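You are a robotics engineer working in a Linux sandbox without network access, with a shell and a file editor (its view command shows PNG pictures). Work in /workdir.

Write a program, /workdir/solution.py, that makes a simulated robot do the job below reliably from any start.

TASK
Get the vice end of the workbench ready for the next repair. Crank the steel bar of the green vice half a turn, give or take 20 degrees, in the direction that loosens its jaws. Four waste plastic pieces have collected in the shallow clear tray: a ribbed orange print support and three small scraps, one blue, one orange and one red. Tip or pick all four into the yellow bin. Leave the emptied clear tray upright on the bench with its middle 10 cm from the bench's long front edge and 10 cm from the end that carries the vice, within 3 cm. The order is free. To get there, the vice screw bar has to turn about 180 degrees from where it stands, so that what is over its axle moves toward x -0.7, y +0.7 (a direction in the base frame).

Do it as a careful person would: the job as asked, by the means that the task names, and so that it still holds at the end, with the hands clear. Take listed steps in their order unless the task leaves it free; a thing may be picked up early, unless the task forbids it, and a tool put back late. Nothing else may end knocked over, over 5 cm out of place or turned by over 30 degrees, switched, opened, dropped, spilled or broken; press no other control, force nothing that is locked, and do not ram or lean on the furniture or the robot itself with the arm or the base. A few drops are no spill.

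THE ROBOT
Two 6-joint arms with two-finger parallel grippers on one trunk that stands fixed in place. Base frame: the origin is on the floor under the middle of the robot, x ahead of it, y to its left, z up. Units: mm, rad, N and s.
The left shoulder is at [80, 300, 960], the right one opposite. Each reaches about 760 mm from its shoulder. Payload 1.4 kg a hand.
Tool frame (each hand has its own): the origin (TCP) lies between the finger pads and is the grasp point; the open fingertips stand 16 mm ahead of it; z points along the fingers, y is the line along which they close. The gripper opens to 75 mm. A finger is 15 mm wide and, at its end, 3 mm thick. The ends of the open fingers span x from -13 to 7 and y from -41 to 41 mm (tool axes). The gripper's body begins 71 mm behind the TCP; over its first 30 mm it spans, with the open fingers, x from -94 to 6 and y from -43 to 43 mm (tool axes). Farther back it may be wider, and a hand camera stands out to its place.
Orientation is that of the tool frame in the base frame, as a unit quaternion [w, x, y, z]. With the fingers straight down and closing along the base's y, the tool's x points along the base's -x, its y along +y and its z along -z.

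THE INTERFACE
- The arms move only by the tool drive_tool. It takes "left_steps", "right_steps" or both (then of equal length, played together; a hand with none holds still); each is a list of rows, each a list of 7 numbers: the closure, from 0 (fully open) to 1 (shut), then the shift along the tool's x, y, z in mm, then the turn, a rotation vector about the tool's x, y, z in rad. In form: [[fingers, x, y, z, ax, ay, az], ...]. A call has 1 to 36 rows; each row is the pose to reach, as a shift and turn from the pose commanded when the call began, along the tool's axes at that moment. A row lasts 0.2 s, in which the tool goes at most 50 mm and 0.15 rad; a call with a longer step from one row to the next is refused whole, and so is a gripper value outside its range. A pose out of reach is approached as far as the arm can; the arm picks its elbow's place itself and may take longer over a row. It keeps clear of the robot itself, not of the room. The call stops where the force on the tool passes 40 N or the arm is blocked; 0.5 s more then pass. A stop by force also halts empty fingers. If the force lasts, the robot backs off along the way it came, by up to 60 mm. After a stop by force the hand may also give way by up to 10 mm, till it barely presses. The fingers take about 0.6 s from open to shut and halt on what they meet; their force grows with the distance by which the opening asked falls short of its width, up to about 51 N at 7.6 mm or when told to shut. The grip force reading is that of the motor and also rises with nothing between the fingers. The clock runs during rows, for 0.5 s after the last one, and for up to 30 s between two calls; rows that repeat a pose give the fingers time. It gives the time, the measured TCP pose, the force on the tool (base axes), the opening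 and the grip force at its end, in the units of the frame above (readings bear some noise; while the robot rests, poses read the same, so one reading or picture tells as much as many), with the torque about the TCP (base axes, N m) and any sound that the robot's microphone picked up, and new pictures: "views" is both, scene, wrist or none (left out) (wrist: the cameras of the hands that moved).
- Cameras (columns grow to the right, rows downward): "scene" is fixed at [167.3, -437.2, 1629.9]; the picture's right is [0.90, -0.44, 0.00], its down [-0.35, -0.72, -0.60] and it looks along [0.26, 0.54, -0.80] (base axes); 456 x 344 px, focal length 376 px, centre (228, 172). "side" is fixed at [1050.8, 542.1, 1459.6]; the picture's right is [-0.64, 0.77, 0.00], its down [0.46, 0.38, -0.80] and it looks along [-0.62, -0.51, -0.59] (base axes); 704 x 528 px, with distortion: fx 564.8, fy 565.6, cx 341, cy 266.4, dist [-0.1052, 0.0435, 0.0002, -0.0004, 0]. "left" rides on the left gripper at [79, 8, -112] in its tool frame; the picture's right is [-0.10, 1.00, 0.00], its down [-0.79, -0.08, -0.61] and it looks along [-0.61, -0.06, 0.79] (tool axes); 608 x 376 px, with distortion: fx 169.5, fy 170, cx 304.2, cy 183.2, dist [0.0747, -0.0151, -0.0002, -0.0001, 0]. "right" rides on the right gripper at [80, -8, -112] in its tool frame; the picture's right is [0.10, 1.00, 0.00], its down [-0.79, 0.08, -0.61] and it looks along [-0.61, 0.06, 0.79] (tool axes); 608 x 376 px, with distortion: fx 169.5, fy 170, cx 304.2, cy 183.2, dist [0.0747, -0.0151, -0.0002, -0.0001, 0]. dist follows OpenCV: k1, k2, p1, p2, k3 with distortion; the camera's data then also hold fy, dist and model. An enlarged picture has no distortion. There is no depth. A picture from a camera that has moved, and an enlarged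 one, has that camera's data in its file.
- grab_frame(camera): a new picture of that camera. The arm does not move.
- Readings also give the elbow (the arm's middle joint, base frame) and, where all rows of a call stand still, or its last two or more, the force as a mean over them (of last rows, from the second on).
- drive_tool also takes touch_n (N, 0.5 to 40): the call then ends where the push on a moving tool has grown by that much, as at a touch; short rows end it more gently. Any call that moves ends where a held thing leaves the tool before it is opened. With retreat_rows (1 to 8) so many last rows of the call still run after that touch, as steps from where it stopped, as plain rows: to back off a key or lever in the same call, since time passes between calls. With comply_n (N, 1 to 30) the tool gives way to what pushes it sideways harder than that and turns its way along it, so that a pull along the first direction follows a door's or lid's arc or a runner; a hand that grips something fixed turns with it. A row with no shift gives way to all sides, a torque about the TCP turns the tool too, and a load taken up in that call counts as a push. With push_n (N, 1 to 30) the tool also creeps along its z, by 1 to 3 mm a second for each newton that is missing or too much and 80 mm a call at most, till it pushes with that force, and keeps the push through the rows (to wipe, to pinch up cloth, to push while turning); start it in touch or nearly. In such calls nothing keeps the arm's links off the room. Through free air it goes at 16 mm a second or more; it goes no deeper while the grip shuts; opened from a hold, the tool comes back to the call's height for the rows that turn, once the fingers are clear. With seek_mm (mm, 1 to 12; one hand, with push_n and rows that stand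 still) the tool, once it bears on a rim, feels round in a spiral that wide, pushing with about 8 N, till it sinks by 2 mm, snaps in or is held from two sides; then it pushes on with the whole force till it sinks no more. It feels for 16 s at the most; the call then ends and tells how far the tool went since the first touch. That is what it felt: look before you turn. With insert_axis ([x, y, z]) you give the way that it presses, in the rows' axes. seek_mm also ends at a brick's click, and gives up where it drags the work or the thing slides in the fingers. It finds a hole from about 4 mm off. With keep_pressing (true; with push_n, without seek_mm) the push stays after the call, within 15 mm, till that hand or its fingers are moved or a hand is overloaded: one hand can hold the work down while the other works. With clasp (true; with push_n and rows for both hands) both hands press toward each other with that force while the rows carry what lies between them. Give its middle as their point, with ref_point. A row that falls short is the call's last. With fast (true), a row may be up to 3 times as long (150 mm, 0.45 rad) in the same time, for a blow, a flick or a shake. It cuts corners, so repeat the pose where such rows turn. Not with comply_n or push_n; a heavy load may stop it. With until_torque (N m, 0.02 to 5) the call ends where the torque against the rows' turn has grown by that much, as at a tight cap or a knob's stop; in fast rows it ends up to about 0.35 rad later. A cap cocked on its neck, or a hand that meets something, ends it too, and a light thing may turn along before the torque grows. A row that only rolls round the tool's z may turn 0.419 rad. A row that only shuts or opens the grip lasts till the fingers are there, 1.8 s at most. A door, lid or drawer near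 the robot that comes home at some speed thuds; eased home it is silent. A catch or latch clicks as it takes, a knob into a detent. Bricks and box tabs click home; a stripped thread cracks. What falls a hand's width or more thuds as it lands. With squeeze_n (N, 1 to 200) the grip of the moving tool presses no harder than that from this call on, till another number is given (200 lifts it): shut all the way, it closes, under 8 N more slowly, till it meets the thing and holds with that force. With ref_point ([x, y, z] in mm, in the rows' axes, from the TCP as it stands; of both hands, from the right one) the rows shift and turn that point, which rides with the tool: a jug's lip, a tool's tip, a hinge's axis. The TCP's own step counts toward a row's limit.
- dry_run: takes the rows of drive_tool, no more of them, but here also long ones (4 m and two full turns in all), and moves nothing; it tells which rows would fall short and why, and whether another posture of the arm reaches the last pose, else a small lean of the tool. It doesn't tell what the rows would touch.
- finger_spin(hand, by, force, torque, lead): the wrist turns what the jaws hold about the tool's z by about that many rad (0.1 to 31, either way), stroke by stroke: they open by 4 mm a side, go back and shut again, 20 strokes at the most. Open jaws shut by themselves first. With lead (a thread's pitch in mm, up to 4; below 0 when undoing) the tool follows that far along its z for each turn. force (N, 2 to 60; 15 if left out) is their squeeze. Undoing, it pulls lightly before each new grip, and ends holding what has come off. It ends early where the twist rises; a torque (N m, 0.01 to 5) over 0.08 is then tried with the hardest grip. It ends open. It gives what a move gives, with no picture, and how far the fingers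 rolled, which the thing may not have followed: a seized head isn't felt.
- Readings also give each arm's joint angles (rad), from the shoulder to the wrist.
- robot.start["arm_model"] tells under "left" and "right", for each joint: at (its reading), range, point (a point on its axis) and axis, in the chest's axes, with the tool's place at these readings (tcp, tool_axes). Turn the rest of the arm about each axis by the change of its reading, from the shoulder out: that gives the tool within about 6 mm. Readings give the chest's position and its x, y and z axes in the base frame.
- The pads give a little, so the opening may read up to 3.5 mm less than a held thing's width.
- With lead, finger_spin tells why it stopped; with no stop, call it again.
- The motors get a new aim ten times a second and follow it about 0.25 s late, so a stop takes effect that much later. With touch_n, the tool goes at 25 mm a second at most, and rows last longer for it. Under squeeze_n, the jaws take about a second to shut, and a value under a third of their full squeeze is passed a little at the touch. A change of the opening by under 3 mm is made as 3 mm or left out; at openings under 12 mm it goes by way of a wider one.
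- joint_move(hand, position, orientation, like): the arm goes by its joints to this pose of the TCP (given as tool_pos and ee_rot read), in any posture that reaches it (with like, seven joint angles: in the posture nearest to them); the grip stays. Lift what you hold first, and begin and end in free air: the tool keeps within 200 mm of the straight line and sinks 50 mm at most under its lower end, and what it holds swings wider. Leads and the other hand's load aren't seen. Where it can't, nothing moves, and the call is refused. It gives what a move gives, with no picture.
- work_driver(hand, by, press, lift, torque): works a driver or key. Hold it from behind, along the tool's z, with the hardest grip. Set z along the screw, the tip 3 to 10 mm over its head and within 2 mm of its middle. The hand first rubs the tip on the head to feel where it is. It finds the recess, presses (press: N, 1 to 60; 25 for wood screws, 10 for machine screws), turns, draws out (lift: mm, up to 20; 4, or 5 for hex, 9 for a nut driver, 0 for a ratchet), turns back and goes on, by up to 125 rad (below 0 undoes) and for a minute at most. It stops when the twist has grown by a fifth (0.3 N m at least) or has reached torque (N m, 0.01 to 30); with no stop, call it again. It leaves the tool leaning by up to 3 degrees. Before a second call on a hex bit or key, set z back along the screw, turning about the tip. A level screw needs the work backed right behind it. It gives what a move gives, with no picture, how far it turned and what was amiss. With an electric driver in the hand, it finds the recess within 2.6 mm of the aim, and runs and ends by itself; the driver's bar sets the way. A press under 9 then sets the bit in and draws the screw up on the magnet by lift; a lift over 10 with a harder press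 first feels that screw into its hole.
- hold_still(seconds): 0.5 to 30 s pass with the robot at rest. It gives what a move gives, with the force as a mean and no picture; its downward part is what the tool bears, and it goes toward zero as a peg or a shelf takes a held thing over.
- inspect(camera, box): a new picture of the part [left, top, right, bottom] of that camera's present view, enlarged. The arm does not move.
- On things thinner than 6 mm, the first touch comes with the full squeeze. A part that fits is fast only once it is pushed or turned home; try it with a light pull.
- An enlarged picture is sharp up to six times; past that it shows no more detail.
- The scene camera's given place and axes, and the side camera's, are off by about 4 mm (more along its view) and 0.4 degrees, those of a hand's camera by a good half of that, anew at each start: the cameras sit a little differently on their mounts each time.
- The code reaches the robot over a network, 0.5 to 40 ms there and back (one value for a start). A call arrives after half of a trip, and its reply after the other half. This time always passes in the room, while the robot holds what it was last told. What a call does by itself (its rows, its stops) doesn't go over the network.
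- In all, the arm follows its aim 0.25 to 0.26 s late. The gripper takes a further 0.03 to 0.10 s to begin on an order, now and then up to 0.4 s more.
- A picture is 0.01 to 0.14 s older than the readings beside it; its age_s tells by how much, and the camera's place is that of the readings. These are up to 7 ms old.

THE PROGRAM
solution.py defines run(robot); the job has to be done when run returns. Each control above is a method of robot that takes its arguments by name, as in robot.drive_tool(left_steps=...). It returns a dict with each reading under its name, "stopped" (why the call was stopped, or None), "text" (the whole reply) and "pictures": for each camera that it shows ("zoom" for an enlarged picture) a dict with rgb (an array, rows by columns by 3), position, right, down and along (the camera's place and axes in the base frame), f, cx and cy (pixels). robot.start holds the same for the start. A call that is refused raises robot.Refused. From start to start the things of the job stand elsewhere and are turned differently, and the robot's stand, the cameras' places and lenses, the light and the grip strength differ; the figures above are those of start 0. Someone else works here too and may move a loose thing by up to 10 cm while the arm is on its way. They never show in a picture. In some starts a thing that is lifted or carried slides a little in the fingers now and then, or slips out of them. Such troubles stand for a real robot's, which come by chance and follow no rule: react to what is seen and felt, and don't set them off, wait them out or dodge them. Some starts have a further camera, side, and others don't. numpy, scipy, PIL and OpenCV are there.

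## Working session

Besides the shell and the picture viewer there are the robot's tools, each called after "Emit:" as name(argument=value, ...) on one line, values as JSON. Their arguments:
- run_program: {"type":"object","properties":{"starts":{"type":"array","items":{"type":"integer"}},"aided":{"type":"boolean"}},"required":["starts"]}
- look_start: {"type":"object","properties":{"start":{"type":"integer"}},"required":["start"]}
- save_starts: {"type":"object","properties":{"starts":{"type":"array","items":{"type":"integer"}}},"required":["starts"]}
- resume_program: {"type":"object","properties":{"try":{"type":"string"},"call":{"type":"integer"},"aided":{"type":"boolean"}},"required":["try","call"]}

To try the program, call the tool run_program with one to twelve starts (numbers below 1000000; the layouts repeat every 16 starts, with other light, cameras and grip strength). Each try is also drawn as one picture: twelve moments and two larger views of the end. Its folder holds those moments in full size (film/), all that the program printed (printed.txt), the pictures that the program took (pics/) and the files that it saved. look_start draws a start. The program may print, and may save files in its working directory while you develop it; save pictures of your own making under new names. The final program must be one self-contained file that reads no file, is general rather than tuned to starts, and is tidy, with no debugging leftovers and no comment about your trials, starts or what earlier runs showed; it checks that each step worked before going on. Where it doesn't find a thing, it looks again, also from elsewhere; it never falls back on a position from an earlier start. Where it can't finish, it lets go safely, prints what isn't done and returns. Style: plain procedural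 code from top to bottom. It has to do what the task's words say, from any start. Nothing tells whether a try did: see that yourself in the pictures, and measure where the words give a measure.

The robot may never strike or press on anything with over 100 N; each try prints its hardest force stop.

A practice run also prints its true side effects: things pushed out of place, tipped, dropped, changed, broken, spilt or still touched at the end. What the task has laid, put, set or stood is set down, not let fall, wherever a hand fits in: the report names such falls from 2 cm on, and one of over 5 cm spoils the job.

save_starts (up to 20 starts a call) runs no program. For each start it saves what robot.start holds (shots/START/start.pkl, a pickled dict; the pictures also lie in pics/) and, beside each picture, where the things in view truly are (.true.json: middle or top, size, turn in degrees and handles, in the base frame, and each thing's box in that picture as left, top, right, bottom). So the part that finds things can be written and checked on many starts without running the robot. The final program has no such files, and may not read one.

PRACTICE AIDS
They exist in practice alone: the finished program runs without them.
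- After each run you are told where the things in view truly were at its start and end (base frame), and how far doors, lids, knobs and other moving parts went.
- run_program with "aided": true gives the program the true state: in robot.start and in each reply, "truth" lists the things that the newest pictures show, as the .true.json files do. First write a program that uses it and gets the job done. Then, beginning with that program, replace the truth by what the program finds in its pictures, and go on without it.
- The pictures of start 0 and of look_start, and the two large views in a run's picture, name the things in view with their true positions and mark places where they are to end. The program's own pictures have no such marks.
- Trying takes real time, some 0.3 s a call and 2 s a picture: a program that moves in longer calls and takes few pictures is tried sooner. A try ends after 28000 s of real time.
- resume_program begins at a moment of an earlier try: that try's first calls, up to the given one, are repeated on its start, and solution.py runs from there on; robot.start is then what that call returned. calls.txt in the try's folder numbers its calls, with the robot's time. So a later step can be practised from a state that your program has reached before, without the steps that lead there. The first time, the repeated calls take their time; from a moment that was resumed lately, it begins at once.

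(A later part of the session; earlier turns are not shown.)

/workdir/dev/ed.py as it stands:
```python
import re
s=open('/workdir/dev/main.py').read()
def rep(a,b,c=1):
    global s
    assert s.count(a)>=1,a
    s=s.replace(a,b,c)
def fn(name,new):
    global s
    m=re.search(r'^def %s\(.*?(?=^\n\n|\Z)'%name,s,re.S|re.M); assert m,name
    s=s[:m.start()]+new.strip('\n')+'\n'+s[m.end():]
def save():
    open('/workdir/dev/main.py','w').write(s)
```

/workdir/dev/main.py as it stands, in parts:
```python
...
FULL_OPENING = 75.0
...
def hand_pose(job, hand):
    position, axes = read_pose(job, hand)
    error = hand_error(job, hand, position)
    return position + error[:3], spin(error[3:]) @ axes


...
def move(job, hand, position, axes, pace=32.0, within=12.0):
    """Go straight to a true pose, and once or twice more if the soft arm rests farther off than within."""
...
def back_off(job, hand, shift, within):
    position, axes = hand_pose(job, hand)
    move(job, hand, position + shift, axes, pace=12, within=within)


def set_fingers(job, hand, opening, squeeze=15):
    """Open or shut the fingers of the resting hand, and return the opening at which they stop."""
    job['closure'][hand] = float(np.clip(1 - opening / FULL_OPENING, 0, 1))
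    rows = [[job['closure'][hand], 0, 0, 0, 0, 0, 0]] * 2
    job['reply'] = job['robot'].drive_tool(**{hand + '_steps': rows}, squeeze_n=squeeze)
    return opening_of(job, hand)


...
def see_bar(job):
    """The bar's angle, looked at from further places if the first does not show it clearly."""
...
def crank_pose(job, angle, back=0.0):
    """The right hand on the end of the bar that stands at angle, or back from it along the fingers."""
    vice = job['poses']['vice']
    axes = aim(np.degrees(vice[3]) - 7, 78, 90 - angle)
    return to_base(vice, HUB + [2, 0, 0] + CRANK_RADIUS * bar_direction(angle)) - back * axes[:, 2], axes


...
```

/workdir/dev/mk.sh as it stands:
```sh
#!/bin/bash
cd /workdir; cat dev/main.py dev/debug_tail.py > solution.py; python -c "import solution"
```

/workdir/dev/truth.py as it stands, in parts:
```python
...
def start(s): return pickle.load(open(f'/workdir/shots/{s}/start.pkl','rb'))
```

Emit:
run_program(starts=[80,85,88,89,90,91,96,101])

```text
start 80: the program ran to its end; ended at 251 s after 171 calls; force stops 0; side effects: none; picture: runs/019_start80/film.png
truly, at the start (base frame, mm): vice screw bar middle [527.0, -195.0, 896.0], turned to -0.0 degrees (shut 0.0, open 200.0); failed print scrap middle [521.0, 40.0, 860.0], turned 135.0 degrees; parts bin middle [640.0, 303.0, 912.0], turned -50.0 degrees; failed print scrap middle [479.0, 83.0, 860.0], turned 135.0 degrees; snapped print support middle [449.0, 53.0, 862.0], turned 135.0 degrees; failed print scrap middle [490.0, 9.0, 860.0], turned 135.0 degrees; clear parts tray middle [484.0, 46.0, 862.0], turned 135.0 degrees; bench light switch middle [388.0, 235.0, 780.0], turned to 12.0 degrees (shut -12.0, open 12.0); vice jaw middle [580.0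, -142.0, 920.0], slid to -0.0 (shut 0.0, open 80.0); printed gear middle [707.0, 177.0, 854.0], turned 135.0 degrees; felt applicator middle [693.0, 85.0, 872.0], turned 145.0 degrees; small bolt middle [788.0, 263.0, 854.0], turned -25.0 degrees; scrap tray middle [806.0, -311.0, 870.0], turned 135.0 degrees; spray bottle middle [820.0, -184.0, 985.0], turned -135.0 degrees
truly, at the end (base frame, mm): vice screw bar middle [525.0, -197.0, 896.0], turned to 180.7 degrees (shut 0.0, open 200.0); failed print scrap middle [626.0, 240.0, 860.0], turned -163.0 degrees; parts bin middle [640.0, 303.0, 912.0], turned -50.0 degrees; failed print scrap middle [575.0, 259.0, 864.0], turned -160.0 degrees; snapped print support middle [667.0, 320.0, 862.0], turned 110.0 degrees; failed print scrap middle [622.0, 218.0, 860.0], turned -139.0 degrees; clear parts tray middle [420.0, 145.0, 862.0], turned 137.0 degrees; bench light switch middle [388.0, 235.0, 780.0], turned to 12.0 degrees (shut -12.0, open 12.0); vice jaw middle [577.0, -144.0, 920.0], slid to 3.0 (shut 0.0, open 80.0)
truly, parts that move: vice screw bar turns from 0 (shut) to 200 (open) degrees: -0 at the start, -0 to 180.7 on the way, 180.7 at the end; bench light switch turns from -12 (shut) to 12 (open) degrees: 12 at the start, 12 to 12 on the way, 12 at the end; vice jaw slides from 0 (shut) to 80 (open) mm: -0 at the start, -0 to 3 on the way, 3 at the end; spray bottle trigger turns from 0 (shut) to 20 (open) degrees: -0 at the start, -0 to -0 on the way, -0 at the end; bath dial turns from 0 (shut) to 120 (open) degrees: 0 at the start, 0 to 0 on the way, 0 at the end

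start 85: the program ran to its end; ended at 233 s after 156 calls; force stops 0; side effects: none; picture: runs/019_start85/film.png
truly, at the start (base frame, mm): vice screw bar middle [562.0, -159.0, 896.0], turned to -0.0 degrees (shut 0.0, open 200.0); failed print scrap middle [556.0, 76.0, 860.0], turned 135.0 degrees; parts bin middle [617.0, 333.0, 912.0], turned -7.0 degrees; failed print scrap middle [514.0, 118.0, 860.0], turned 135.0 degrees; snapped print support middle [484.0, 88.0, 862.0], turned 135.0 degrees; failed print scrap middle [525.0, 45.0, 860.0], turned 135.0 degrees; clear parts tray middle [520.0, 81.0, 862.0], turned 135.0 degrees; workbench top [1018.0, 481.0, 850.0], turned 135.0 degrees; bench light switch middle [423.0, 270.0, 780.0], turned to 12.0 degrees (shut -12.0, open 12.0); vice jaw middle [615.0, -106.0, 920.0], slid to -0.0 (shut 0.0, open 80.0); printed gear middle [742.0, 212.0, 854.0], turned 135.0 degrees; felt applicator middle [728.0, 120.0, 872.0], turned 145.0 degrees; small bolt middle [823.0, 299.0, 854.0], turned -25.0 degrees; failed print scrap middle [817.0, -276.0, 860.0], turned -150.0 degrees; scrap tray middle [841.0, -276.0, 870.0], turned 135.0 degrees
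truly, at the end (base frame, mm): vice screw bar middle [560.0, -161.0, 896.0], turned to 180.4 degrees (shut 0.0, open 200.0); failed print scrap middle [671.0, 332.0, 860.0], turned 16.0 degrees; parts bin middle [617.0, 333.0, 912.0], turned -7.0 degrees; failed print scrap middle [595.0, 303.0, 862.0], turned 158.0 degrees; snapped print support middle [644.0, 294.0, 862.0], turned 22.0 degrees; failed print scrap middle [609.0, 351.0, 863.0], turned 163.0 degrees; clear parts tray middle [458.0, 181.0, 862.0], turned 134.0 degrees; workbench top [1018.0, 481.0, 850.0], turned 135.0 degrees; bench light switch middle [423.0, 270.0, 780.0], turned to 12.0 degrees (shut -12.0, open 12.0); vice jaw middle [613.0, -108.0, 920.0], slid to 3.0 (shut 0.0, open 80.0)
truly, parts that move: vice screw bar turns from 0 (shut) to 200 (open) degrees: -0 at the start, -0 to 180.4 on the way, 180.4 at the end; bench light switch turns from -12 (shut) to 12 (open) degrees: 12 at the start, 12 to 12 on the way, 12 at the end; vice jaw slides from 0 (shut) to 80 (open) mm: -0 at the start, -0 to 3 on the way, 3 at the end; spray bottle trigger turns from 0 (shut) to 20 (open) degrees: -0 at the start, -0 to -0 on the way, -0 at the end; bath dial turns from 0 (shut) to 120 (open) degrees: 0 at the start, 0 to 0 on the way, 0 at the end

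start 88: the program ran to its end; ended at 224 s after 150 calls; force stops 0; side effects: none; picture: runs/019_start88/film.png
truly, at the start (base frame, mm): vice screw bar middle [527.0, -124.0, 896.0], turned to -0.0 degrees (shut 0.0, open 200.0); failed print scrap middle [521.0, 111.0, 860.0], turned 135.0 degrees; parts bin middle [585.0, 388.0, 912.0], turned 171.0 degrees; failed print scrap middle [479.0, 153.0, 860.0], turned 135.0 degrees; snapped print support middle [449.0, 124.0, 862.0], turned 135.0 degrees; failed print scrap middle [490.0, 80.0, 860.0], turned 135.0 degrees; clear parts tray middle [484.0, 117.0, 862.0], turned 135.0 degrees; workbench top [983.0, 516.0, 850.0], turned 135.0 degrees; bench light switch middle [388.0, 305.0, 780.0], turned to 12.0 degrees (shut -12.0, open 12.0); vice jaw middle [580.0, -71.0, 920.0], slid to -0.0 (shut 0.0, open 80.0); failed print scrap middle [782.0, -240.0, 860.0], turned -150.0 degrees; printed gear middle [707.0, 247.0, 854.0], turned 135.0 degrees; scrap tray middle [806.0, -240.0, 870.0], turned 135.0 degrees; felt applicator middle [693.0, 156.0, 872.0], turned 145.0 degrees
truly, at the end (base frame, mm): vice screw bar middle [525.0, -126.0, 896.0], turned to 182.1 degrees (shut 0.0, open 200.0); failed print scrap middle [603.0, 341.0, 860.0], turned 45.0 degrees; parts bin middle [585.0, 388.0, 912.0], turned 171.0 degrees; failed print scrap middle [625.0, 409.0, 860.0], turned 54.0 degrees; snapped print support middle [573.0, 378.0, 863.0], turned 130.0 degrees; failed print scrap middle [622.0, 362.0, 860.0], turned -155.0 degrees; clear parts tray middle [421.0, 221.0, 862.0], turned 136.0 degrees; workbench top [983.0, 516.0, 850.0], turned 135.0 degrees; bench light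 switch middle [388.0, 305.0, 780.0], turned to 12.0 degrees (shut -12.0, open 12.0); vice jaw middle [577.0, -73.0, 920.0], slid to 3.0 (shut 0.0, open 80.0)
truly, parts that move: vice screw bar turns from 0 (shut) to 200 (open) degrees: -0 at the start, -0 to 182.1 on the way, 182.1 at the end; bench light switch turns from -12 (shut) to 12 (open) degrees: 12 at the start, 12 to 12 on the way, 12 at the end; vice jaw slides from 0 (shut) to 80 (open) mm: -0 at the start, -0 to 3 on the way, 3 at the end; bath dial turns from 0 (shut) to 120 (open) degrees: 0 at the start, 0 to 0 on the way, 0 at the end; spray bottle trigger turns from 0 (shut) to 20 (open) degrees: -0 at the start, -0 to -0 on the way, -0 at the end

start 89: the program ran to its end; ended at 227 s after 154 calls; force stops 0; side effects: none; picture: runs/019_start89/film.png
truly, at the start (base frame, mm): vice screw bar middle [527.0, -124.0, 896.0], turned to -0.0 degrees (shut 0.0, open 200.0); failed print scrap middle [521.0, 111.0, 860.0], turned 135.0 degrees; parts bin middle [542.0, 346.0, 912.0], turned -155.0 degrees; failed print scrap middle [479.0, 153.0, 860.0], turned 135.0 degrees; snapped print support middle [449.0, 124.0, 862.0], turned 135.0 degrees; failed print scrap middle [490.0, 80.0, 860.0], turned 135.0 degrees; clear parts tray middle [484.0, 117.0, 862.0], turned 135.0 degrees; workbench top [983.0, 516.0, 850.0], turned 135.0 degrees; bench light switch middle [388.0, 305.0, 780.0], turned to 12.0 degrees (shut -12.0, open 12.0); vice jaw middle [580.0, -71.0, 920.0], slid to -0.0 (shut 0.0, open 80.0); failed print scrap middle [782.0, -240.0, 860.0], turned -150.0 degrees; printed gear middle [707.0, 247.0, 854.0], turned 135.0 degrees; felt applicator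 middle [693.0, 156.0, 872.0], turned 145.0 degrees; scrap tray middle [806.0, -240.0, 870.0], turned 135.0 degrees
truly, at the end (base frame, mm): vice screw bar middle [525.0, -126.0, 896.0], turned to 182.3 degrees (shut 0.0, open 200.0); failed print scrap middle [570.0, 370.0, 864.0], turned -83.0 degrees; parts bin middle [542.0, 346.0, 912.0], turned -155.0 degrees; failed print scrap middle [547.0, 370.0, 874.0], turned -139.0 degrees; snapped print support middle [513.0, 328.0, 862.0], turned 31.0 degrees; failed print scrap middle [548.0, 364.0, 860.0], turned 170.0 degrees; clear parts tray middle [424.0, 219.0, 862.0], turned 134.0 degrees; workbench top [983.0, 516.0, 850.0], turned 135.0 degrees; bench light switch middle [388.0, 305.0, 780.0], turned to 12.0 degrees (shut -12.0, open 12.0); vice jaw middle [577.0, -73.0, 920.0], slid to 3.0 (shut 0.0, open 80.0)
truly, parts that move: vice screw bar turns from 0 (shut) to 200 (open) degrees: -0 at the start, -0 to 182.3 on the way, 182.3 at the end; bench light switch turns from -12 (shut) to 12 (open) degrees: 12 at the start, 12 to 12 on the way, 12 at the end; vice jaw slides from 0 (shut) to 80 (open) mm: -0 at the start, -0 to 3 on the way, 3 at the end; bath dial turns from 0 (shut) to 120 (open) degrees: 0 at the start, 0 to 0 on the way, 0 at the end; spray bottle trigger turns from 0 (shut) to 20 (open) degrees: -0 at the start, -0 to -0 on the way, -0 at the end

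start 90: the program ran to its end; ended at 245 s after 152 calls; force stops 0; side effects: none; picture: runs/019_start90/film.png
truly, at the start (base frame, mm): vice screw bar middle [527.0, -195.0, 896.0], turned to -0.0 degrees (shut 0.0, open 200.0); failed print scrap middle [521.0, 40.0, 860.0], turned 135.0 degrees; parts bin middle [617.0, 346.0, 912.0], turned 60.0 degrees; failed print scrap middle [479.0, 83.0, 860.0], turned 135.0 degrees; snapped print support middle [449.0, 53.0, 862.0], turned 135.0 degrees; failed print scrap middle [490.0, 9.0, 860.0], turned 135.0 degrees; clear parts tray middle [484.0, 46.0, 862.0], turned 135.0 degrees; workbench top [983.0, 445.0, 850.0], turned 135.0 degrees; bench light switch middle [388.0, 235.0, 780.0], turned to 12.0 degrees (shut -12.0, open 12.0); vice jaw middle [580.0, -142.0, 920.0], slid to -0.0 (shut 0.0, open 80.0); failed print scrap middle [782.0, -311.0, 860.0], turned -150.0 degrees; scrap tray middle [806.0, -311.0, 870.0], turned 135.0 degrees; printed gear middle [707.0, 177.0, 854.0], turned 135.0 degrees; spray bottle middle [820.0, -184.0, 985.0], turned -135.0 degrees; felt applicator middle [693.0, 85.0, 872.0], turned 145.0 degrees
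truly, at the end (base frame, mm): vice screw bar middle [525.0, -197.0, 896.0], turned to 180.2 degrees (shut 0.0, open 200.0); failed print scrap middle [661.0, 274.0, 864.0], turned -32.0 degrees; parts bin middle [617.0, 346.0, 912.0], turned 60.0 degrees; failed print scrap middle [573.0, 315.0, 860.0], turned 104.0 degrees; snapped print support middle [680.0, 322.0, 863.0], turned -144.0 degrees; failed print scrap middle [649.0, 388.0, 864.0], turned -32.0 degrees; clear parts tray middle [422.0, 145.0, 862.0], turned 134.0 degrees; workbench top [983.0, 445.0, 850.0], turned 135.0 degrees; bench light switch middle [388.0, 235.0, 780.0], turned to 12.0 degrees (shut -12.0, open 12.0); vice jaw middle [577.0, -144.0, 920.0], slid to 3.0 (shut 0.0, open 80.0)
truly, parts that move: vice screw bar turns from 0 (shut) to 200 (open) degrees: -0 at the start, -0 to 180.2 on the way, 180.2 at the end; bench light switch turns from -12 (shut) to 12 (open) degrees: 12 at the start, 12 to 12 on the way, 12 at the end; vice jaw slides from 0 (shut) to 80 (open) mm: -0 at the start, -0 to 3 on the way, 3 at the end; bath dial turns from 0 (shut) to 120 (open) degrees: 0 at the start, 0 to 0 on the way, 0 at the end; spray bottle trigger turns from 0 (shut) to 20 (open) degrees: -0 at the start, -0 to -0 on the way, -0 at the end

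start 91: the program ran to its end; ended at 229 s after 153 calls; force stops 0; side effects: none; picture: runs/019_start91/film.png
truly, at the start (base frame, mm): vice screw bar middle [527.0, -195.0, 896.0], turned to -0.0 degrees (shut 0.0, open 200.0); failed print scrap middle [521.0, 40.0, 860.0], turned 135.0 degrees; parts bin middle [609.0, 275.0, 912.0], turned -32.0 degrees; failed print scrap middle [479.0, 83.0, 860.0], turned 135.0 degrees; snapped print support middle [449.0, 53.0, 862.0], turned 135.0 degrees; failed print scrap middle [490.0, 9.0, 860.0], turned 135.0 degrees; clear parts tray middle [484.0, 46.0, 862.0], turned 135.0 degrees; bench light switch middle [388.0, 235.0, 780.0], turned to 12.0 degrees (shut -12.0, open 12.0); vice jaw middle [580.0, -142.0, 920.0], slid to -0.0 (shut 0.0, open 80.0); printed gear middle [707.0, 177.0, 854.0], turned 135.0 degrees; felt applicator middle [693.0, 85.0, 872.0], turned 145.0 degrees; small bolt middle [788.0, 263.0, 854.0], turned -25.0 degrees; scrap tray middle [806.0, -311.0, 870.0], turned 135.0 degrees; spray bottle middle [820.0, -184.0, 985.0], turned -135.0 degrees
truly, at the end (base frame, mm): vice screw bar middle [525.0, -197.0, 896.0], turned to 181.6 degrees (shut 0.0, open 200.0); failed print scrap middle [615.0, 289.0, 860.0], turned 91.0 degrees; parts bin middle [609.0, 275.0, 912.0], turned -32.0 degrees; failed print scrap middle [575.0, 183.0, 860.0], turned 115.0 degrees; snapped print support middle [623.0, 248.0, 863.0], turned -142.0 degrees; failed print scrap middle [655.0, 245.0, 860.0], turned -20.0 degrees; clear parts tray middle [420.0, 150.0, 862.0], turned 133.0 degrees; bench light switch middle [388.0, 235.0, 780.0], turned to 12.0 degrees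 (shut -12.0, open 12.0); vice jaw middle [577.0, -144.0, 920.0], slid to 3.0 (shut 0.0, open 80.0)
truly, parts that move: vice screw bar turns from 0 (shut) to 200 (open) degrees: -0 at the start, -0 to 181.6 on the way, 181.6 at the end; bench light switch turns from -12 (shut) to 12 (open) degrees: 12 at the start, 12 to 12 on the way, 12 at the end; vice jaw slides from 0 (shut) to 80 (open) mm: -0 at the start, -0 to 3 on the way, 3 at the end; spray bottle trigger turns from 0 (shut) to 20 (open) degrees: -0 at the start, -0 to -0 on the way, -0 at the end; bath dial turns from 0 (shut) to 120 (open) degrees: 0 at the start, 0 to 0 on the way, 0 at the end

start 96: the program ran to its end; ended at 236 s after 162 calls; force stops 1, the hardest at 40 N; side effects: none; picture: runs/019_start96/film.png
truly, at the start (base frame, mm): vice screw bar middle [527.0, -195.0, 896.0], turned to -0.0 degrees (shut 0.0, open 200.0); failed print scrap middle [521.0, 40.0, 860.0], turned 135.0 degrees; parts bin middle [640.0, 303.0, 912.0], turned -50.0 degrees; failed print scrap middle [479.0, 83.0, 860.0], turned 135.0 degrees; snapped print support middle [449.0, 53.0, 862.0], turned 135.0 degrees; failed print scrap middle [490.0, 9.0, 860.0], turned 135.0 degrees; clear parts tray middle [484.0, 46.0, 862.0], turned 135.0 degrees; workbench top [983.0, 445.0, 850.0], turned 135.0 degrees; bench light switch middle [388.0, 235.0, 780.0], turned to 12.0 degrees (shut -12.0, open 12.0); vice jaw middle [580.0, -142.0, 920.0], slid to -0.0 (shut 0.0, open 80.0); printed gear middle [707.0, 177.0, 854.0], turned 135.0 degrees; felt applicator middle [693.0, 85.0, 872.0], turned 145.0 degrees; failed print scrap middle [782.0, -311.0, 860.0], turned -150.0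 degrees; small bolt middle [788.0, 263.0, 854.0], turned -25.0 degrees; scrap tray middle [806.0, -311.0, 870.0], turned 135.0 degrees; spray bottle middle [820.0, -184.0, 985.0], turned -135.0 degrees
truly, at the end (base frame, mm): vice screw bar middle [525.0, -197.0, 896.0], turned to 184.0 degrees (shut 0.0, open 200.0); failed print scrap middle [627.0, 250.0, 861.0], turned -97.0 degrees; parts bin middle [640.0, 303.0, 912.0], turned -50.0 degrees; failed print scrap middle [608.0, 261.0, 874.0], turned -86.0 degrees; snapped print support middle [644.0, 249.0, 863.0], turned -94.0 degrees; failed print scrap middle [610.0, 255.0, 860.0], turned -105.0 degrees; clear parts tray middle [425.0, 144.0, 862.0], turned 136.0 degrees; workbench top [983.0, 445.0, 850.0], turned 135.0 degrees; bench light switch middle [388.0, 235.0, 780.0], turned to 12.0 degrees (shut -12.0, open 12.0); vice jaw middle [577.0, -144.0, 920.0], slid to 3.1 (shut 0.0, open 80.0)
truly, parts that move: vice screw bar turns from 0 (shut) to 200 (open) degrees: -0 at the start, -0 to 184 on the way, 184 at the end; bench light switch turns from -12 (shut) to 12 (open) degrees: 12 at the start, 12 to 12 on the way, 12 at the end; vice jaw slides from 0 (shut) to 80 (open) mm: -0 at the start, -0 to 3.1 on the way, 3.1 at the end; bath dial turns from 0 (shut) to 120 (open) degrees: 0 at the start, 0 to 0 on the way, 0 at the end; spray bottle trigger turns from 0 (shut) to 20 (open) degrees: -0 at the start, -0 to -0 on the way, -0 at the end

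start 101: the program ran to its end; ended at 229 s after 154 calls; force stops 0; side effects: none; picture: runs/019_start101/film.png
truly, at the start (base frame, mm): vice screw bar middle [562.0, -159.0, 896.0], turned to -0.0 degrees (shut 0.0, open 200.0); failed print scrap middle [556.0, 76.0, 860.0], turned 135.0 degrees; parts bin middle [617.0, 333.0, 912.0], turned -7.0 degrees; failed print scrap middle [514.0, 118.0, 860.0], turned 135.0 degrees; snapped print support middle [484.0, 88.0, 862.0], turned 135.0 degrees; failed print scrap middle [525.0, 45.0, 860.0], turned 135.0 degrees; clear parts tray middle [520.0, 81.0, 862.0], turned 135.0 degrees; bench light switch middle [423.0, 270.0, 780.0], turned to 12.0 degrees (shut -12.0, open 12.0); vice jaw middle [615.0, -106.0, 920.0], slid to -0.0 (shut 0.0, open 80.0); printed gear middle [742.0, 212.0, 854.0], turned 135.0 degrees; felt applicator middle [728.0, 120.0, 872.0], turned 145.0 degrees; small bolt middle [823.0, 299.0, 854.0], turned -25.0 degrees; failed print scrap middle [817.0, -276.0, 860.0], turned -150.0 degrees; scrap tray middle [841.0, -276.0, 870.0], turned 135.0 degrees
truly, at the end (base frame, mm): vice screw bar middle [560.0, -161.0, 896.0], turned to 182.5 degrees (shut 0.0, open 200.0); failed print scrap middle [646.0, 293.0, 860.0], turned 47.0 degrees; parts bin middle [617.0, 333.0, 912.0], turned -7.0 degrees; failed print scrap middle [631.0, 275.0, 860.0], turned -77.0 degrees; snapped print support middle [644.0, 337.0, 862.0], turned -102.0 degrees; failed print scrap middle [665.0, 318.0, 860.0], turned -172.0 degrees; clear parts tray middle [457.0, 179.0, 862.0], turned 134.0 degrees; bench light switch middle [423.0, 270.0, 780.0], turned to 12.0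 degrees (shut -12.0, open 12.0); vice jaw middle [613.0, -109.0, 920.0], slid to 3.0 (shut 0.0, open 80.0)
truly, parts that move: vice screw bar turns from 0 (shut) to 200 (open) degrees: -0 at the start, -0 to 182.5 on the way, 182.5 at the end; bench light switch turns from -12 (shut) to 12 (open) degrees: 12 at the start, 12 to 12 on the way, 12 at the end; vice jaw slides from 0 (shut) to 80 (open) mm: -0 at the start, -0 to 3 on the way, 3 at the end; spray bottle trigger turns from 0 (shut) to 20 (open) degrees: -0 at the start, -0 to -0 on the way, -0 at the end; bath dial turns from 0 (shut) to 120 (open) degrees: 0 at the start, 0 to 0 on the way, 0 at the end
```

```bash
cd /workdir && python dev/sm.py 019; ls runs/019_start96; grep -n -B14 -A8 "stopped" runs/019_start96/notes.txt | cut -c1-230
```

```text
019_start101 T3(516,78,135) B3(613,332,354) -3 pT y1 y1 bT T9(523,75,136) 0 pT y1 y1 bT T13(525,83,136) T14(516,81,131) -3 pT y1 y1 bT T19(522,89,137) -3 pT y1 y1 bT T23(533,89,136) -0 T27(454,177,134) bar0 bar3
019_start80 T3(484,40,135) B3(643,298,310) T4(476,42,134) 2 pT y2 y0 bT T8(490,43,136) T9(497,35,136) 4 pF T10(492,46,137) 3 pT y2 y0 bT T16(483,42,136) 3 pT B17(651,308,310) y2 y2 bT 5 pT y1 y0 bT T25(491,39,136) 3 T29(422,139,137) bar0 bar0
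019_start85 T3(518,80,135) B3(616,333,353) -2 pT y1 y1 bT T9(524,73,136) 1 pT y1 y1 bT T13(517,77,135) 0 pT y1 y1 bT 1 pT y1 y1 bT -7 T27(455,178,134) bar111 bar0 bar0
019_start88 T3(487,116,135) B3(589,390,171) T4(478,117,135) -0 pT y2 y2 bT T8(495,122,136) -0 pT B10(586,384,171) y3 y3 bT T14(486,119,131) -2 pT y2 y3 bT T18(494,120,137) -0 pT y3 y3 bT -2 T27(425,221,135) bar0 bar2
019_start89 T3(484,116,135) B3(540,343,205) T4(479,111,135) 1 pT y0 y0 bT -5 pT y0 y0 bT T13(486,116,136) -2 pT y0 y0 bT -5 pT y0 y0 bT T23(492,120,134) -4 T27(424,216,133) bar0 bar2
019_start90 T3(483,54,135) B3(617,357,240) -0 pT B5(613,351,241) y0 y0 bT T8(490,58,137) 3 pT y0 y0 bT -2 pT y0 y0 bT T18(497,61,136) -2 pT y0 y0 bT T23(502,64,135) -1 T27(418,150,135) bar0 bar0
019_start91 T3(483,41,134) B3(610,272,328) 3 pT y0 y0 bT T9(492,35,136) 3 pT y0 y1 bT T13(493,47,136) 4 pT y0 y1 bT T18(500,52,135) 3 pT y0 y1 bT T23(507,57,134) 3 T27(418,146,133) bar0 bar2
019_start96 T3(482,46,135) B3(640,306,311) -0 pT B5(648,312,312) y0 y0 bT 3 pT y0 y0 bT pF 3 pT y0 y0 bT 3 pT y0 y0 bT 2 T29(426,143,136) bar0 STOP[stopped in row 3 (right hand): the force on the tool passed its limit] bar4
calls.txt
film
film.png
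log.pkl
notes.txt
pics
printed.txt
solution.py
176-set_fingers -> 16.0 0.0s
177-  207.2 r 10 [ 499. -163.  852.] err [-3.2  3.3  6. ] 1.6 F [-3.2, 0.2, 1.5] op 16.3   
178-set_fingers -> 10.6 0.0s
179-set_fingers -> 16.3 0.0s
180-  211.7 r 10 [ 530. -193.  835.] err [-9.3  4.6 -2.1] 2.2 F [-8.4, -1.0, 2.4] op 16.7   
181-set_fingers -> 9.5 0.0s
182-set_fingers -> 15.6 0.0s
183-  217.5 r 10 [ 560. -223.  855.] err [-5.6  0.7 -9.3] 1.5 F [-5.2, -1.3, -1.6] op 15.6   
184-set_fingers -> 9.5 0.0s
185-set_fingers -> 15.6 0.0s
186-  222.9 r 10 [ 571. -234.  898.] err [ 0.   1.1 -9. ] 1.8 F [5.4, -1.3, -5.7] op 15.6   
187-set_fingers -> 8.7 0.0s
188-set_fingers -> 14.8 0.0s
189-set_fingers -> 35.7 0.0s
190:  227.5 r 1 [ 531. -265.  909.] err [34.2 30.4 -6.9] 0.8 F [-0.6, 0.8, 0.2] op 35.7  stopped in row 3 (right hand): the force on the tool passed its limit at 40 N (the reading 
191-crank_stroke -> 183.0 0.2s
192-  231.2 r 1 [ 471. -251.  985.] err [-0.9 -0.2 -5.1] 0.4 F [-0.8, 0.9, -2.2] op 35.7   
193-  pieces
194-LOOK 32 right [-1.1 -1.5  5.8 -1.1 -2.5  0.8] {} {'bench': 1.0, 'vice': 0.75, 'bin': 0.91} bin [644.7 313.8 849.3 309.8] tray [425.5 143.3 849.3 136.3] 0.3s
195-find_bar -> (4.0, np.float64(0.3841646611690521)) 0.1s
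196-set_fingers -> 35.7 0.0s
197-  235.9 r 1 [ 300. -340. 1000.] err [-0.   1.6  1.7] 0.8 F [0.1, 0.5, -1.3] op 35.7   
```

```bash
cd /workdir && tail -22 runs/019_start96/calls.txt | cut -c1-400; cat runs/019_start96/printed.txt | tail; ls runs/019_start96/film; grep -n -B6 -A3 "stopped" runs/013_start70/notes.txt | cut -c1-230
```

```text
141 200.6 s drive_tool
142 203.3 s drive_tool
143 204.5 s drive_tool
144 207.2 s drive_tool
145 208.1 s drive_tool
146 209.0 s drive_tool
147 211.7 s drive_tool
148 213.4 s drive_tool
149 214.8 s drive_tool
150 217.5 s drive_tool
151 219.0 s drive_tool
152 220.1 s drive_tool
153 222.9 s drive_tool
154 224.2 s drive_tool
155 225.1 s drive_tool
156 226.4 s drive_tool
157 227.5 s drive_tool
158 231.2 s drive_tool
159 232.2 s hold_still
160 232.2 s inspect
161 233.4 s drive_tool
162 235.9 s drive_tool
00_0s.png
01_17s.png
02_29s.png
03_46s.png
04_63s.png
05_74s.png
06_99s.png
07_110s.png
08_135s.png
09_168s.png
10_199s.png
11_236s.png
159-  200.5 r 1 [ 467. -235.  905.] err [-0.1  1.  -3.6] 0.6 F [-0.8, -0.2, -1.6] op 35.0   
160-  201.4 r 1 [ 467. -235.  905.] err [-0.   0.2 -2.4] 0.6 F [-0.2, -0.8, -2.5] op 35.0   
161-  203.6 r 1 [ 489. -218.  899.] err [-0.4 -1.3  9. ] 1.5 F [-3.1, -1.5, 1.6] op 35.0 {'pace': 4.5}  
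162-set_fingers -> 9.0 0.0s
163-  209.0 r 10 [ 502. -231.  856.] err [-2.3 -1.7 11.1] 1.8 F [-8.8, -3.4, 3.8] op 9.0   
164-  211.8 r 10 [ 533. -261.  839.] err [-4.7  0.5  7. ] 3.3 F [-15.0, -6.3, 7.9] op 9.0   
165:  212.6 r 10 [ 563. -290.  858.] err [-34.4  29.6 -11.7] 43.4 F [0.6, -0.9, -0.2] op 9.0  stopped in row 2 (right hand): the force on the tool passed its limit at 40 N (the reading 
166-set_fingers -> 36.0 0.0s
167-  215.5 r 1 [ 488. -296.  855.] err [ 2.2  1.1 -3.7] 0.7 F [1.8, 0.4, -3.7] op 36.0   
168-crank_stroke -> 91.0 0.2s
```

View /workdir/runs/019_start96/film.png

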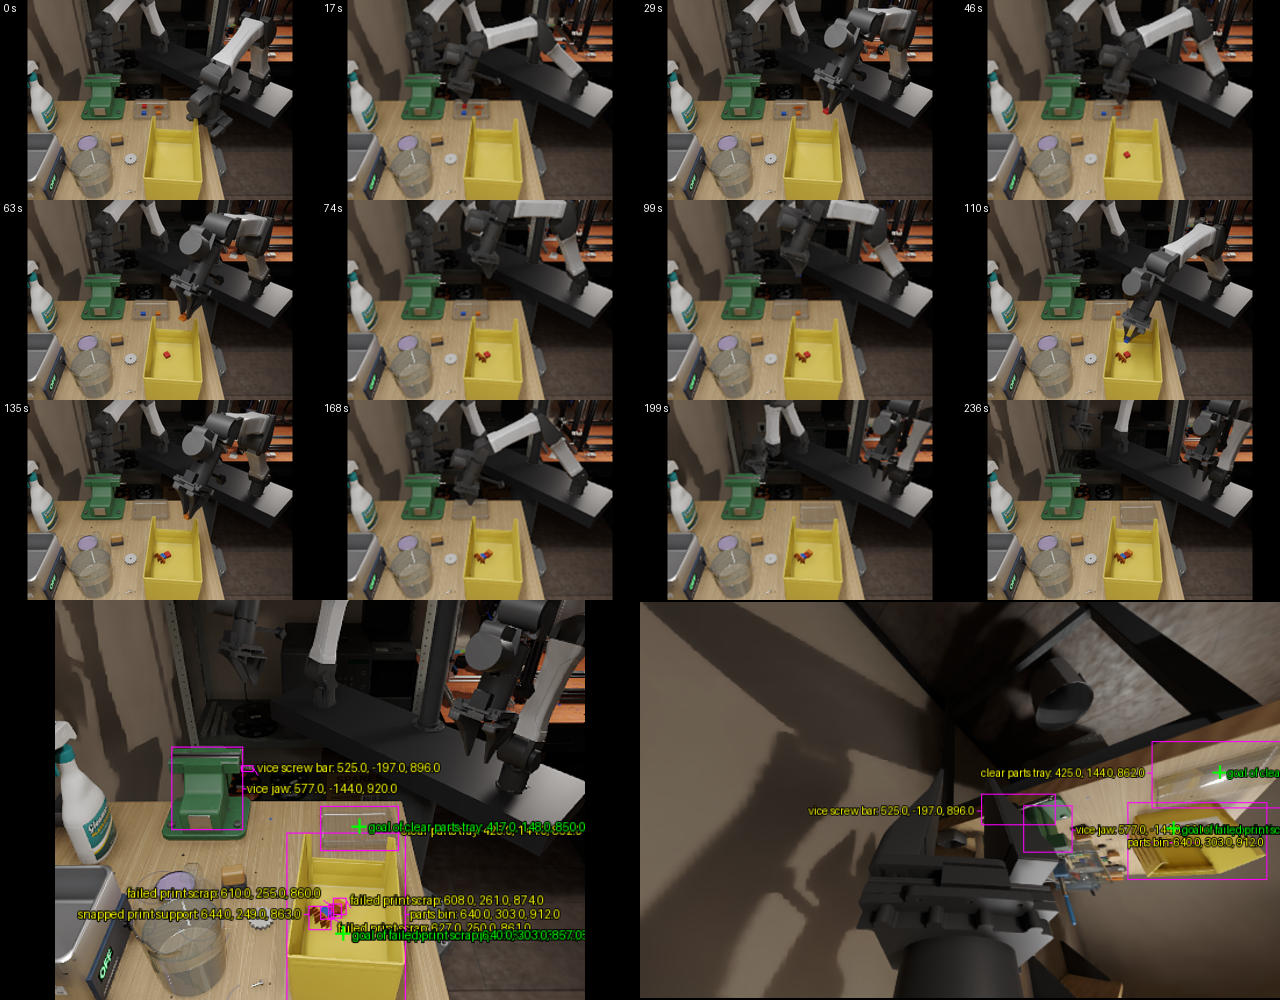

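```bash
cd /workdir && cat > solution.py <<'E'
import numpy as np
from scipy.spatial.transform import Rotation
def run(robot):
    print(robot.start['text'][:1500])
    r = robot.grab_frame(camera='right')
    r = robot.drive_tool(right_steps=[[0.52, 0, 0, -11 * k, 0, 0, 0] for k in (1, 2, 3, 4, 5, 5)], views='wrist')
    print(r['text'][:1500])
E
```

```text
(no output)
```

Emit:
resume_program(try="019_start96", call=156)

```text
start 96: the program ran to its end; ended at 228 s after 2 calls; force stops 0; side effects: none; picture: runs/020_start96/film.png
truly, at the start (base frame, mm): vice screw bar middle [527.0, -195.0, 896.0], turned to -0.0 degrees (shut 0.0, open 200.0); failed print scrap middle [521.0, 40.0, 860.0], turned 135.0 degrees; parts bin middle [640.0, 303.0, 912.0], turned -50.0 degrees; failed print scrap middle [479.0, 83.0, 860.0], turned 135.0 degrees; snapped print support middle [449.0, 53.0, 862.0], turned 135.0 degrees; failed print scrap middle [490.0, 9.0, 860.0], turned 135.0 degrees; clear parts tray middle [484.0, 46.0, 862.0], turned 135.0 degrees; workbench top [983.0, 445.0, 850.0], turned 135.0 degrees; bench light switch middle [388.0, 235.0, 780.0], turned to 12.0 degrees (shut -12.0, open 12.0); vice jaw middle [580.0, -142.0, 920.0], slid to -0.0 (shut 0.0, open 80.0); printed gear middle [707.0, 177.0, 854.0], turned 135.0 degrees; felt applicator middle [693.0, 85.0, 872.0], turned 145.0 degrees; failed print scrap middle [782.0, -311.0, 860.0], turned -150.0 degrees; small bolt middle [788.0, 263.0, 854.0], turned -25.0 degrees; scrap tray middle [806.0, -311.0, 870.0], turned 135.0 degrees; spray bottle middle [820.0, -184.0, 985.0], turned -135.0 degrees
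truly, at the end (base frame, mm): vice screw bar middle [525.0, -197.0, 896.0], turned to 183.4 degrees (shut 0.0, open 200.0); failed print scrap middle [627.0, 250.0, 861.0], turned -97.0 degrees; parts bin middle [640.0, 303.0, 912.0], turned -50.0 degrees; failed print scrap middle [608.0, 261.0, 874.0], turned -86.0 degrees; snapped print support middle [644.0, 249.0, 863.0], turned -94.0 degrees; failed print scrap middle [610.0, 255.0, 860.0], turned -105.0 degrees; clear parts tray middle [425.0, 144.0, 862.0], turned 136.0 degrees; workbench top [983.0, 445.0, 850.0], turned 135.0 degrees; vice jaw middle [577.0, -144.0, 920.0], slid to 3.1 (shut 0.0, open 80.0); failed print scrap middle [782.0, -311.0, 860.0], turned -150.0 degrees; scrap tray middle [806.0, -311.0, 870.0], turned 135.0 degrees; bench light switch middle [388.0, 235.0, 780.0], turned to 12.0 degrees (shut -12.0, open 12.0); spray bottle middle [820.0, -184.0, 985.0], turned -135.0 degrees; spray bottle trigger middle [846.0, -158.0, 1075.0], turned to -0.0 degrees (shut 0.0, open 20.0); bed glue tin middle [774.0, 25.0, 860.0], turned 135.0 degrees; felt applicator middle [693.0, 85.0, 872.0], turned 145.0 degrees
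truly, parts that move: vice screw bar turns from 0 (shut) to 200 (open) degrees: -0 at the start, -0 to 183.4 on the way, 183.4 at the end; bench light switch turns from -12 (shut) to 12 (open) degrees: 12 at the start, 12 to 12 on the way, 12 at the end; vice jaw slides from 0 (shut) to 80 (open) mm: -0 at the start, -0 to 3.1 on the way, 3.1 at the end; bath dial turns from 0 (shut) to 120 (open) degrees: 0 at the start, 0 to 0 on the way, 0 at the end; spray bottle trigger turns from 0 (shut) to 20 (open) degrees: -0 at the start, -0 to -0 on the way, -0 at the end
time: 226.4
left_tool_pos: [270.7, 291.4, 1047.0]
left_ee_rot: [0.216, -0.029, 0.976, -0.004]
left_contact_force: [2.5, -0.7, 2.0]
left_mean force: [1.18, -0.71, 1.27]
left_torque: [0.0, 0.0, 0.02]
left_opening: 34.6
left_gripper_force: 0.1
left_joint angles: [0.038, -0.426, 0.0, 1.902, 1.23, 1.592, 0.094]
left_elbow: [-29.0, 303.0, 1200.0]
right_tool_pos: [576.9, -230.5, 895.9]
right_ee_rot: [-0.563, 0.701, -0.337, 0.279]
right_contact_force: [0.2, -0.2, -3.6]
right_mean force: [1.06, -0.48, -4.08]
right_torque: [0.01, 0.15, -0.06]
right_opening: 35.7
right_gripper_force: 0.0
right_joint angles: [0.012, 0.625, 0.0, 2.279, -1.068, 0.937, -1.744]
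right_elbow: [234.1, -298.1, 1173.9]
right joints allow a turn about the tool's z of: [3.84, -0.175]
chest position: [-0.1, 0.1, 959.9]
chest axes: [[1.0, 0.0, 0.0], [0.0, 1.0, 0.0], [0.0, 0.0, 1.0]]
time: 228.1
left_tool_pos: [270.6, 291.4, 1046.9]
left_ee_rot: [0.216, -0.029, 0.976, -0.004]
left_contact_force: [0.3, -0.1, 1.6]
left_torque: [0.02, 0.0, -0.01]
left_opening: 34.6
left_gripper_force: 0.0
left_joint angles: [0.038, -0.426, 0.0, 1.902, 1.23, 1.592, 0.094]
left_elbow: [-29.0, 303.0, 1200.0]
right_tool_pos: [539.0, -260.5, 916.4]
right_ee_rot: [-0.569, 0.699, -0.326, 0.285]
right_contact_force: [2.7, 1.3, -3.4]
right_torque: [-0.01, 0.09, -0.07]
right_opening: 35.7
right_gripper_force: 0.0
right_joint angles: [-0.084, 0.489, 0.0, 2.445, -1.105, 0.833, -1.775]
right_elbow: [203.8, -312.2, 1193.0]
right joints allow a turn about the tool's z of: [3.84, -0.175]
chest position: [-0.1, 0.1, 959.9]
chest axes: [[1.0, 0.0, 0.0], [0.0, 1.0, 0.0], [0.0, 0.0, 1.0]]
```

```bash
cd /workdir && cat > solution.py <<'E'
def run(robot):
    print('\n'.join(l for l in robot.start['text'].split('\n') if not l.startswith(('left', 'chest'))))
    r = robot.inspect(camera='right', box=[114, 0, 494, 300])
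E
```

```text
(no output)
```

Emit:
resume_program(try="019_start96", call=157)

```text
start 96: the program ran to its end; ended at 227 s after 1 calls; force stops 1, the hardest at 40 N; side effects: none; picture: runs/021_start96/film.png
truly, at the start (base frame, mm): vice screw bar middle [527.0, -195.0, 896.0], turned to -0.0 degrees (shut 0.0, open 200.0); failed print scrap middle [521.0, 40.0, 860.0], turned 135.0 degrees; parts bin middle [640.0, 303.0, 912.0], turned -50.0 degrees; failed print scrap middle [479.0, 83.0, 860.0], turned 135.0 degrees; snapped print support middle [449.0, 53.0, 862.0], turned 135.0 degrees; failed print scrap middle [490.0, 9.0, 860.0], turned 135.0 degrees; clear parts tray middle [484.0, 46.0, 862.0], turned 135.0 degrees; workbench top [983.0, 445.0, 850.0], turned 135.0 degrees; bench light switch middle [388.0, 235.0, 780.0], turned to 12.0 degrees (shut -12.0, open 12.0); vice jaw middle [580.0, -142.0, 920.0], slid to -0.0 (shut 0.0, open 80.0); printed gear middle [707.0, 177.0, 854.0], turned 135.0 degrees; felt applicator middle [693.0, 85.0, 872.0], turned 145.0 degrees; failed print scrap middle [782.0, -311.0, 860.0], turned -150.0 degrees; small bolt middle [788.0, 263.0, 854.0], turned -25.0 degrees; scrap tray middle [806.0, -311.0, 870.0], turned 135.0 degrees; spray bottle middle [820.0, -184.0, 985.0], turned -135.0 degrees
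truly, at the end (base frame, mm): vice screw bar middle [525.0, -197.0, 896.0], turned to 182.8 degrees (shut 0.0, open 200.0); failed print scrap middle [627.0, 250.0, 861.0], turned -97.0 degrees; parts bin middle [640.0, 303.0, 912.0], turned -50.0 degrees; failed print scrap middle [608.0, 261.0, 874.0], turned -86.0 degrees; snapped print support middle [644.0, 249.0, 863.0], turned -94.0 degrees; failed print scrap middle [610.0, 255.0, 860.0], turned -105.0 degrees; clear parts tray middle [425.0, 144.0, 862.0], turned 136.0 degrees; workbench top [983.0, 445.0, 850.0], turned 135.0 degrees; vice jaw middle [577.0, -144.0, 920.0], slid to 3.0 (shut 0.0, open 80.0); failed print scrap middle [782.0, -311.0, 860.0], turned -150.0 degrees; scrap tray middle [806.0, -311.0, 870.0], turned 135.0 degrees; spray bottle middle [820.0, -184.0, 985.0], turned -135.0 degrees; bench light switch middle [388.0, 235.0, 780.0], turned to 12.0 degrees (shut -12.0, open 12.0); spray bottle trigger middle [846.0, -158.0, 1075.0], turned to -0.0 degrees (shut 0.0, open 20.0); bed glue tin middle [774.0, 25.0, 860.0], turned 135.0 degrees; felt applicator middle [693.0, 85.0, 872.0], turned 145.0 degrees
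truly, parts that move: vice screw bar turns from 0 (shut) to 200 (open) degrees: -0 at the start, -0 to 182.8 on the way, 182.8 at the end; bench light switch turns from -12 (shut) to 12 (open) degrees: 12 at the start, 12 to 12 on the way, 12 at the end; vice jaw slides from 0 (shut) to 80 (open) mm: -0 at the start, -0 to 3 on the way, 3 at the end; spray bottle trigger turns from 0 (shut) to 20 (open) degrees: -0 at the start, -0 to -0 on the way, -0 at the end
time: 227.5
right_tool_pos: [569.0, -233.6, 900.2]
right_ee_rot: [-0.565, 0.703, -0.333, 0.275]
right_contact_force: [0.0, 0.2, 0.6]
right_torque: [-0.03, 0.05, 0.01]
right_opening: 35.7
right_gripper_force: 0.0
right_joint angles: [-0.003, 0.595, 0.0, 2.313, -1.068, 0.909, -1.749]
right_elbow: [227.9, -299.9, 1179.0]
right joints allow a turn about the tool's z of: [3.84, -0.175]
stops so far: 1, the hardest at 40 N
stopped in row 3 (right hand): the force on the tool passed its limit at 40 N (the readings are from after the stop); the commanded pose is now the measured one
```

```bash
cd /workdir/dev && python - <<'E'
import ed
ed.fn('back_off','''def back_off(job, hand, shift, within):
    """Draw the hand slowly away from a thing, with a second try if it is stopped on the way."""
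    position, axes = hand_pose(job, hand)
    if move(job, hand, position + shift, axes, pace=12, within=within):
        move(job, hand, position + shift, axes, pace=6, within=within)
''')
ed.rep("    set_fingers(job, 'right', 36)\n    back_off(","    set_fingers(job, 'right', 52)\n    back_off(")
ed.rep("""def see_bar(job):
    \"\"\"The bar's angle, looked at from further places if the first does not show it clearly.\"\"\"
    vice = job['poses']['vice']
""","""def see_bar(job):
    \"\"\"The bar's angle, looked at from further places if the first does not show it clearly.\"\"\"
    vice = job['poses']['vice']
    job['closure']['right'] = 1 - 36 / FULL_OPENING
""")
ed.rep("""    job['closure']['right'] = 1 - 36 / FULL_OPENING
    move(job, 'right', *crank_pose(job, first, 55))""","""    move(job, 'right', *crank_pose(job, first, 55))""")
ed.save()
E
cd ..; grep -n "LOOK.*right\|find_bar" runs/019_start85/notes.txt | cut -c1-140; sed -n '/^def crank_stroke/,/^def withdraw_left/p' dev/main.py
```

```text
156:LOOK 28 right [-4.9 -4.  -5.3 -1.3 -6.3  2.3] {} {'bench': 0.41, 'vice': 0.19, 'bin': 0.63} bin [616.1 331.1 852.7 356.2] tray [454.6 17
157:find_bar -> (111.0, np.float64(-0.15109285499368394)) 0.1s
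160:LOOK 29 right [-4.8  2.  18.  -4.1 -7.5  2.4] {} {'bench': 0.82, 'vice': 0.77, 'bin': 0.76} bin [616.1 331.1 852.7 356.2] tray [454.6 17
161:find_bar -> (0.0, np.float64(0.4866485670208931)) 0.1s
164:LOOK 30 right [-5.6  1.7 11.7 -3.4 -7.5  2.4] {} {'bench': 0.68, 'vice': 0.45, 'bin': 0.0} bin [616.1 331.1 852.7 356.2] tray [454.6 177
186:LOOK 31 right [-4.2  1.2 18.4 -3.7 -7.2  3. ] {} {'bench': 0.86, 'vice': 0.85, 'bin': 0.85} bin [616.1 331.1 852.7 356.2] tray [454.6 17
187:find_bar -> (0.0, np.float64(0.44974178182227276)) 0.1s
def crank_stroke(job, first, last):
    """Take the bar's end at the angle first and swing it to last. Returns how far it was surely taken."""
    move(job, 'right', *crank_pose(job, first, 55))
    look(job, 'right', doubt=0.8)
    move(job, 'right', *crank_pose(job, first, 28), pace=12, within=3)
    reached = first
    if creep(job, 'right', *crank_pose(job, first)) < 14 and holds_bar(job):
        for stop in np.linspace(first, last, 1 + int(np.ceil(abs(last - first) / 47)))[1:]:
            arc = [crank_pose(job, angle) for angle in np.linspace(reached, stop, 11)[1:]]
            if play(job, 'right', arc) or not holds_bar(job):
                break
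            reached = stop
    set_fingers(job, 'right', 52)
    back_off(job, 'right', -55 * hand_pose(job, 'right')[1][:, 2], within=12)
    return reached - first


def crank_vice(job):
    move(job, 'right', REST['right'], aim(0, 20))
    start = now = see_bar(job)
    for _ in range(5):
        rest = start + 180 - now
        if abs(rest) < 8:
            return
        first = (now + 20) % 180 - 20 if rest > 0 else (now - 20) % 180 + 20
        expected = now + crank_stroke(job, first, np.clip(first + rest + 3 * np.sign(rest), -20, 200))
        now = expected + (see_bar(job) - expected + 90) % 180 - 90
    if abs(start + 180 - now) > 16:
        raise Trouble(f'the vice bar has turned {now - start:.0f} degrees, not 180')


# ---------------------------------------------------------------- the job

def withdraw_left(job):
```

```bash
cd /workdir && bash dev/mk.sh && python -c "import solution"
```

```text
(no output)
```

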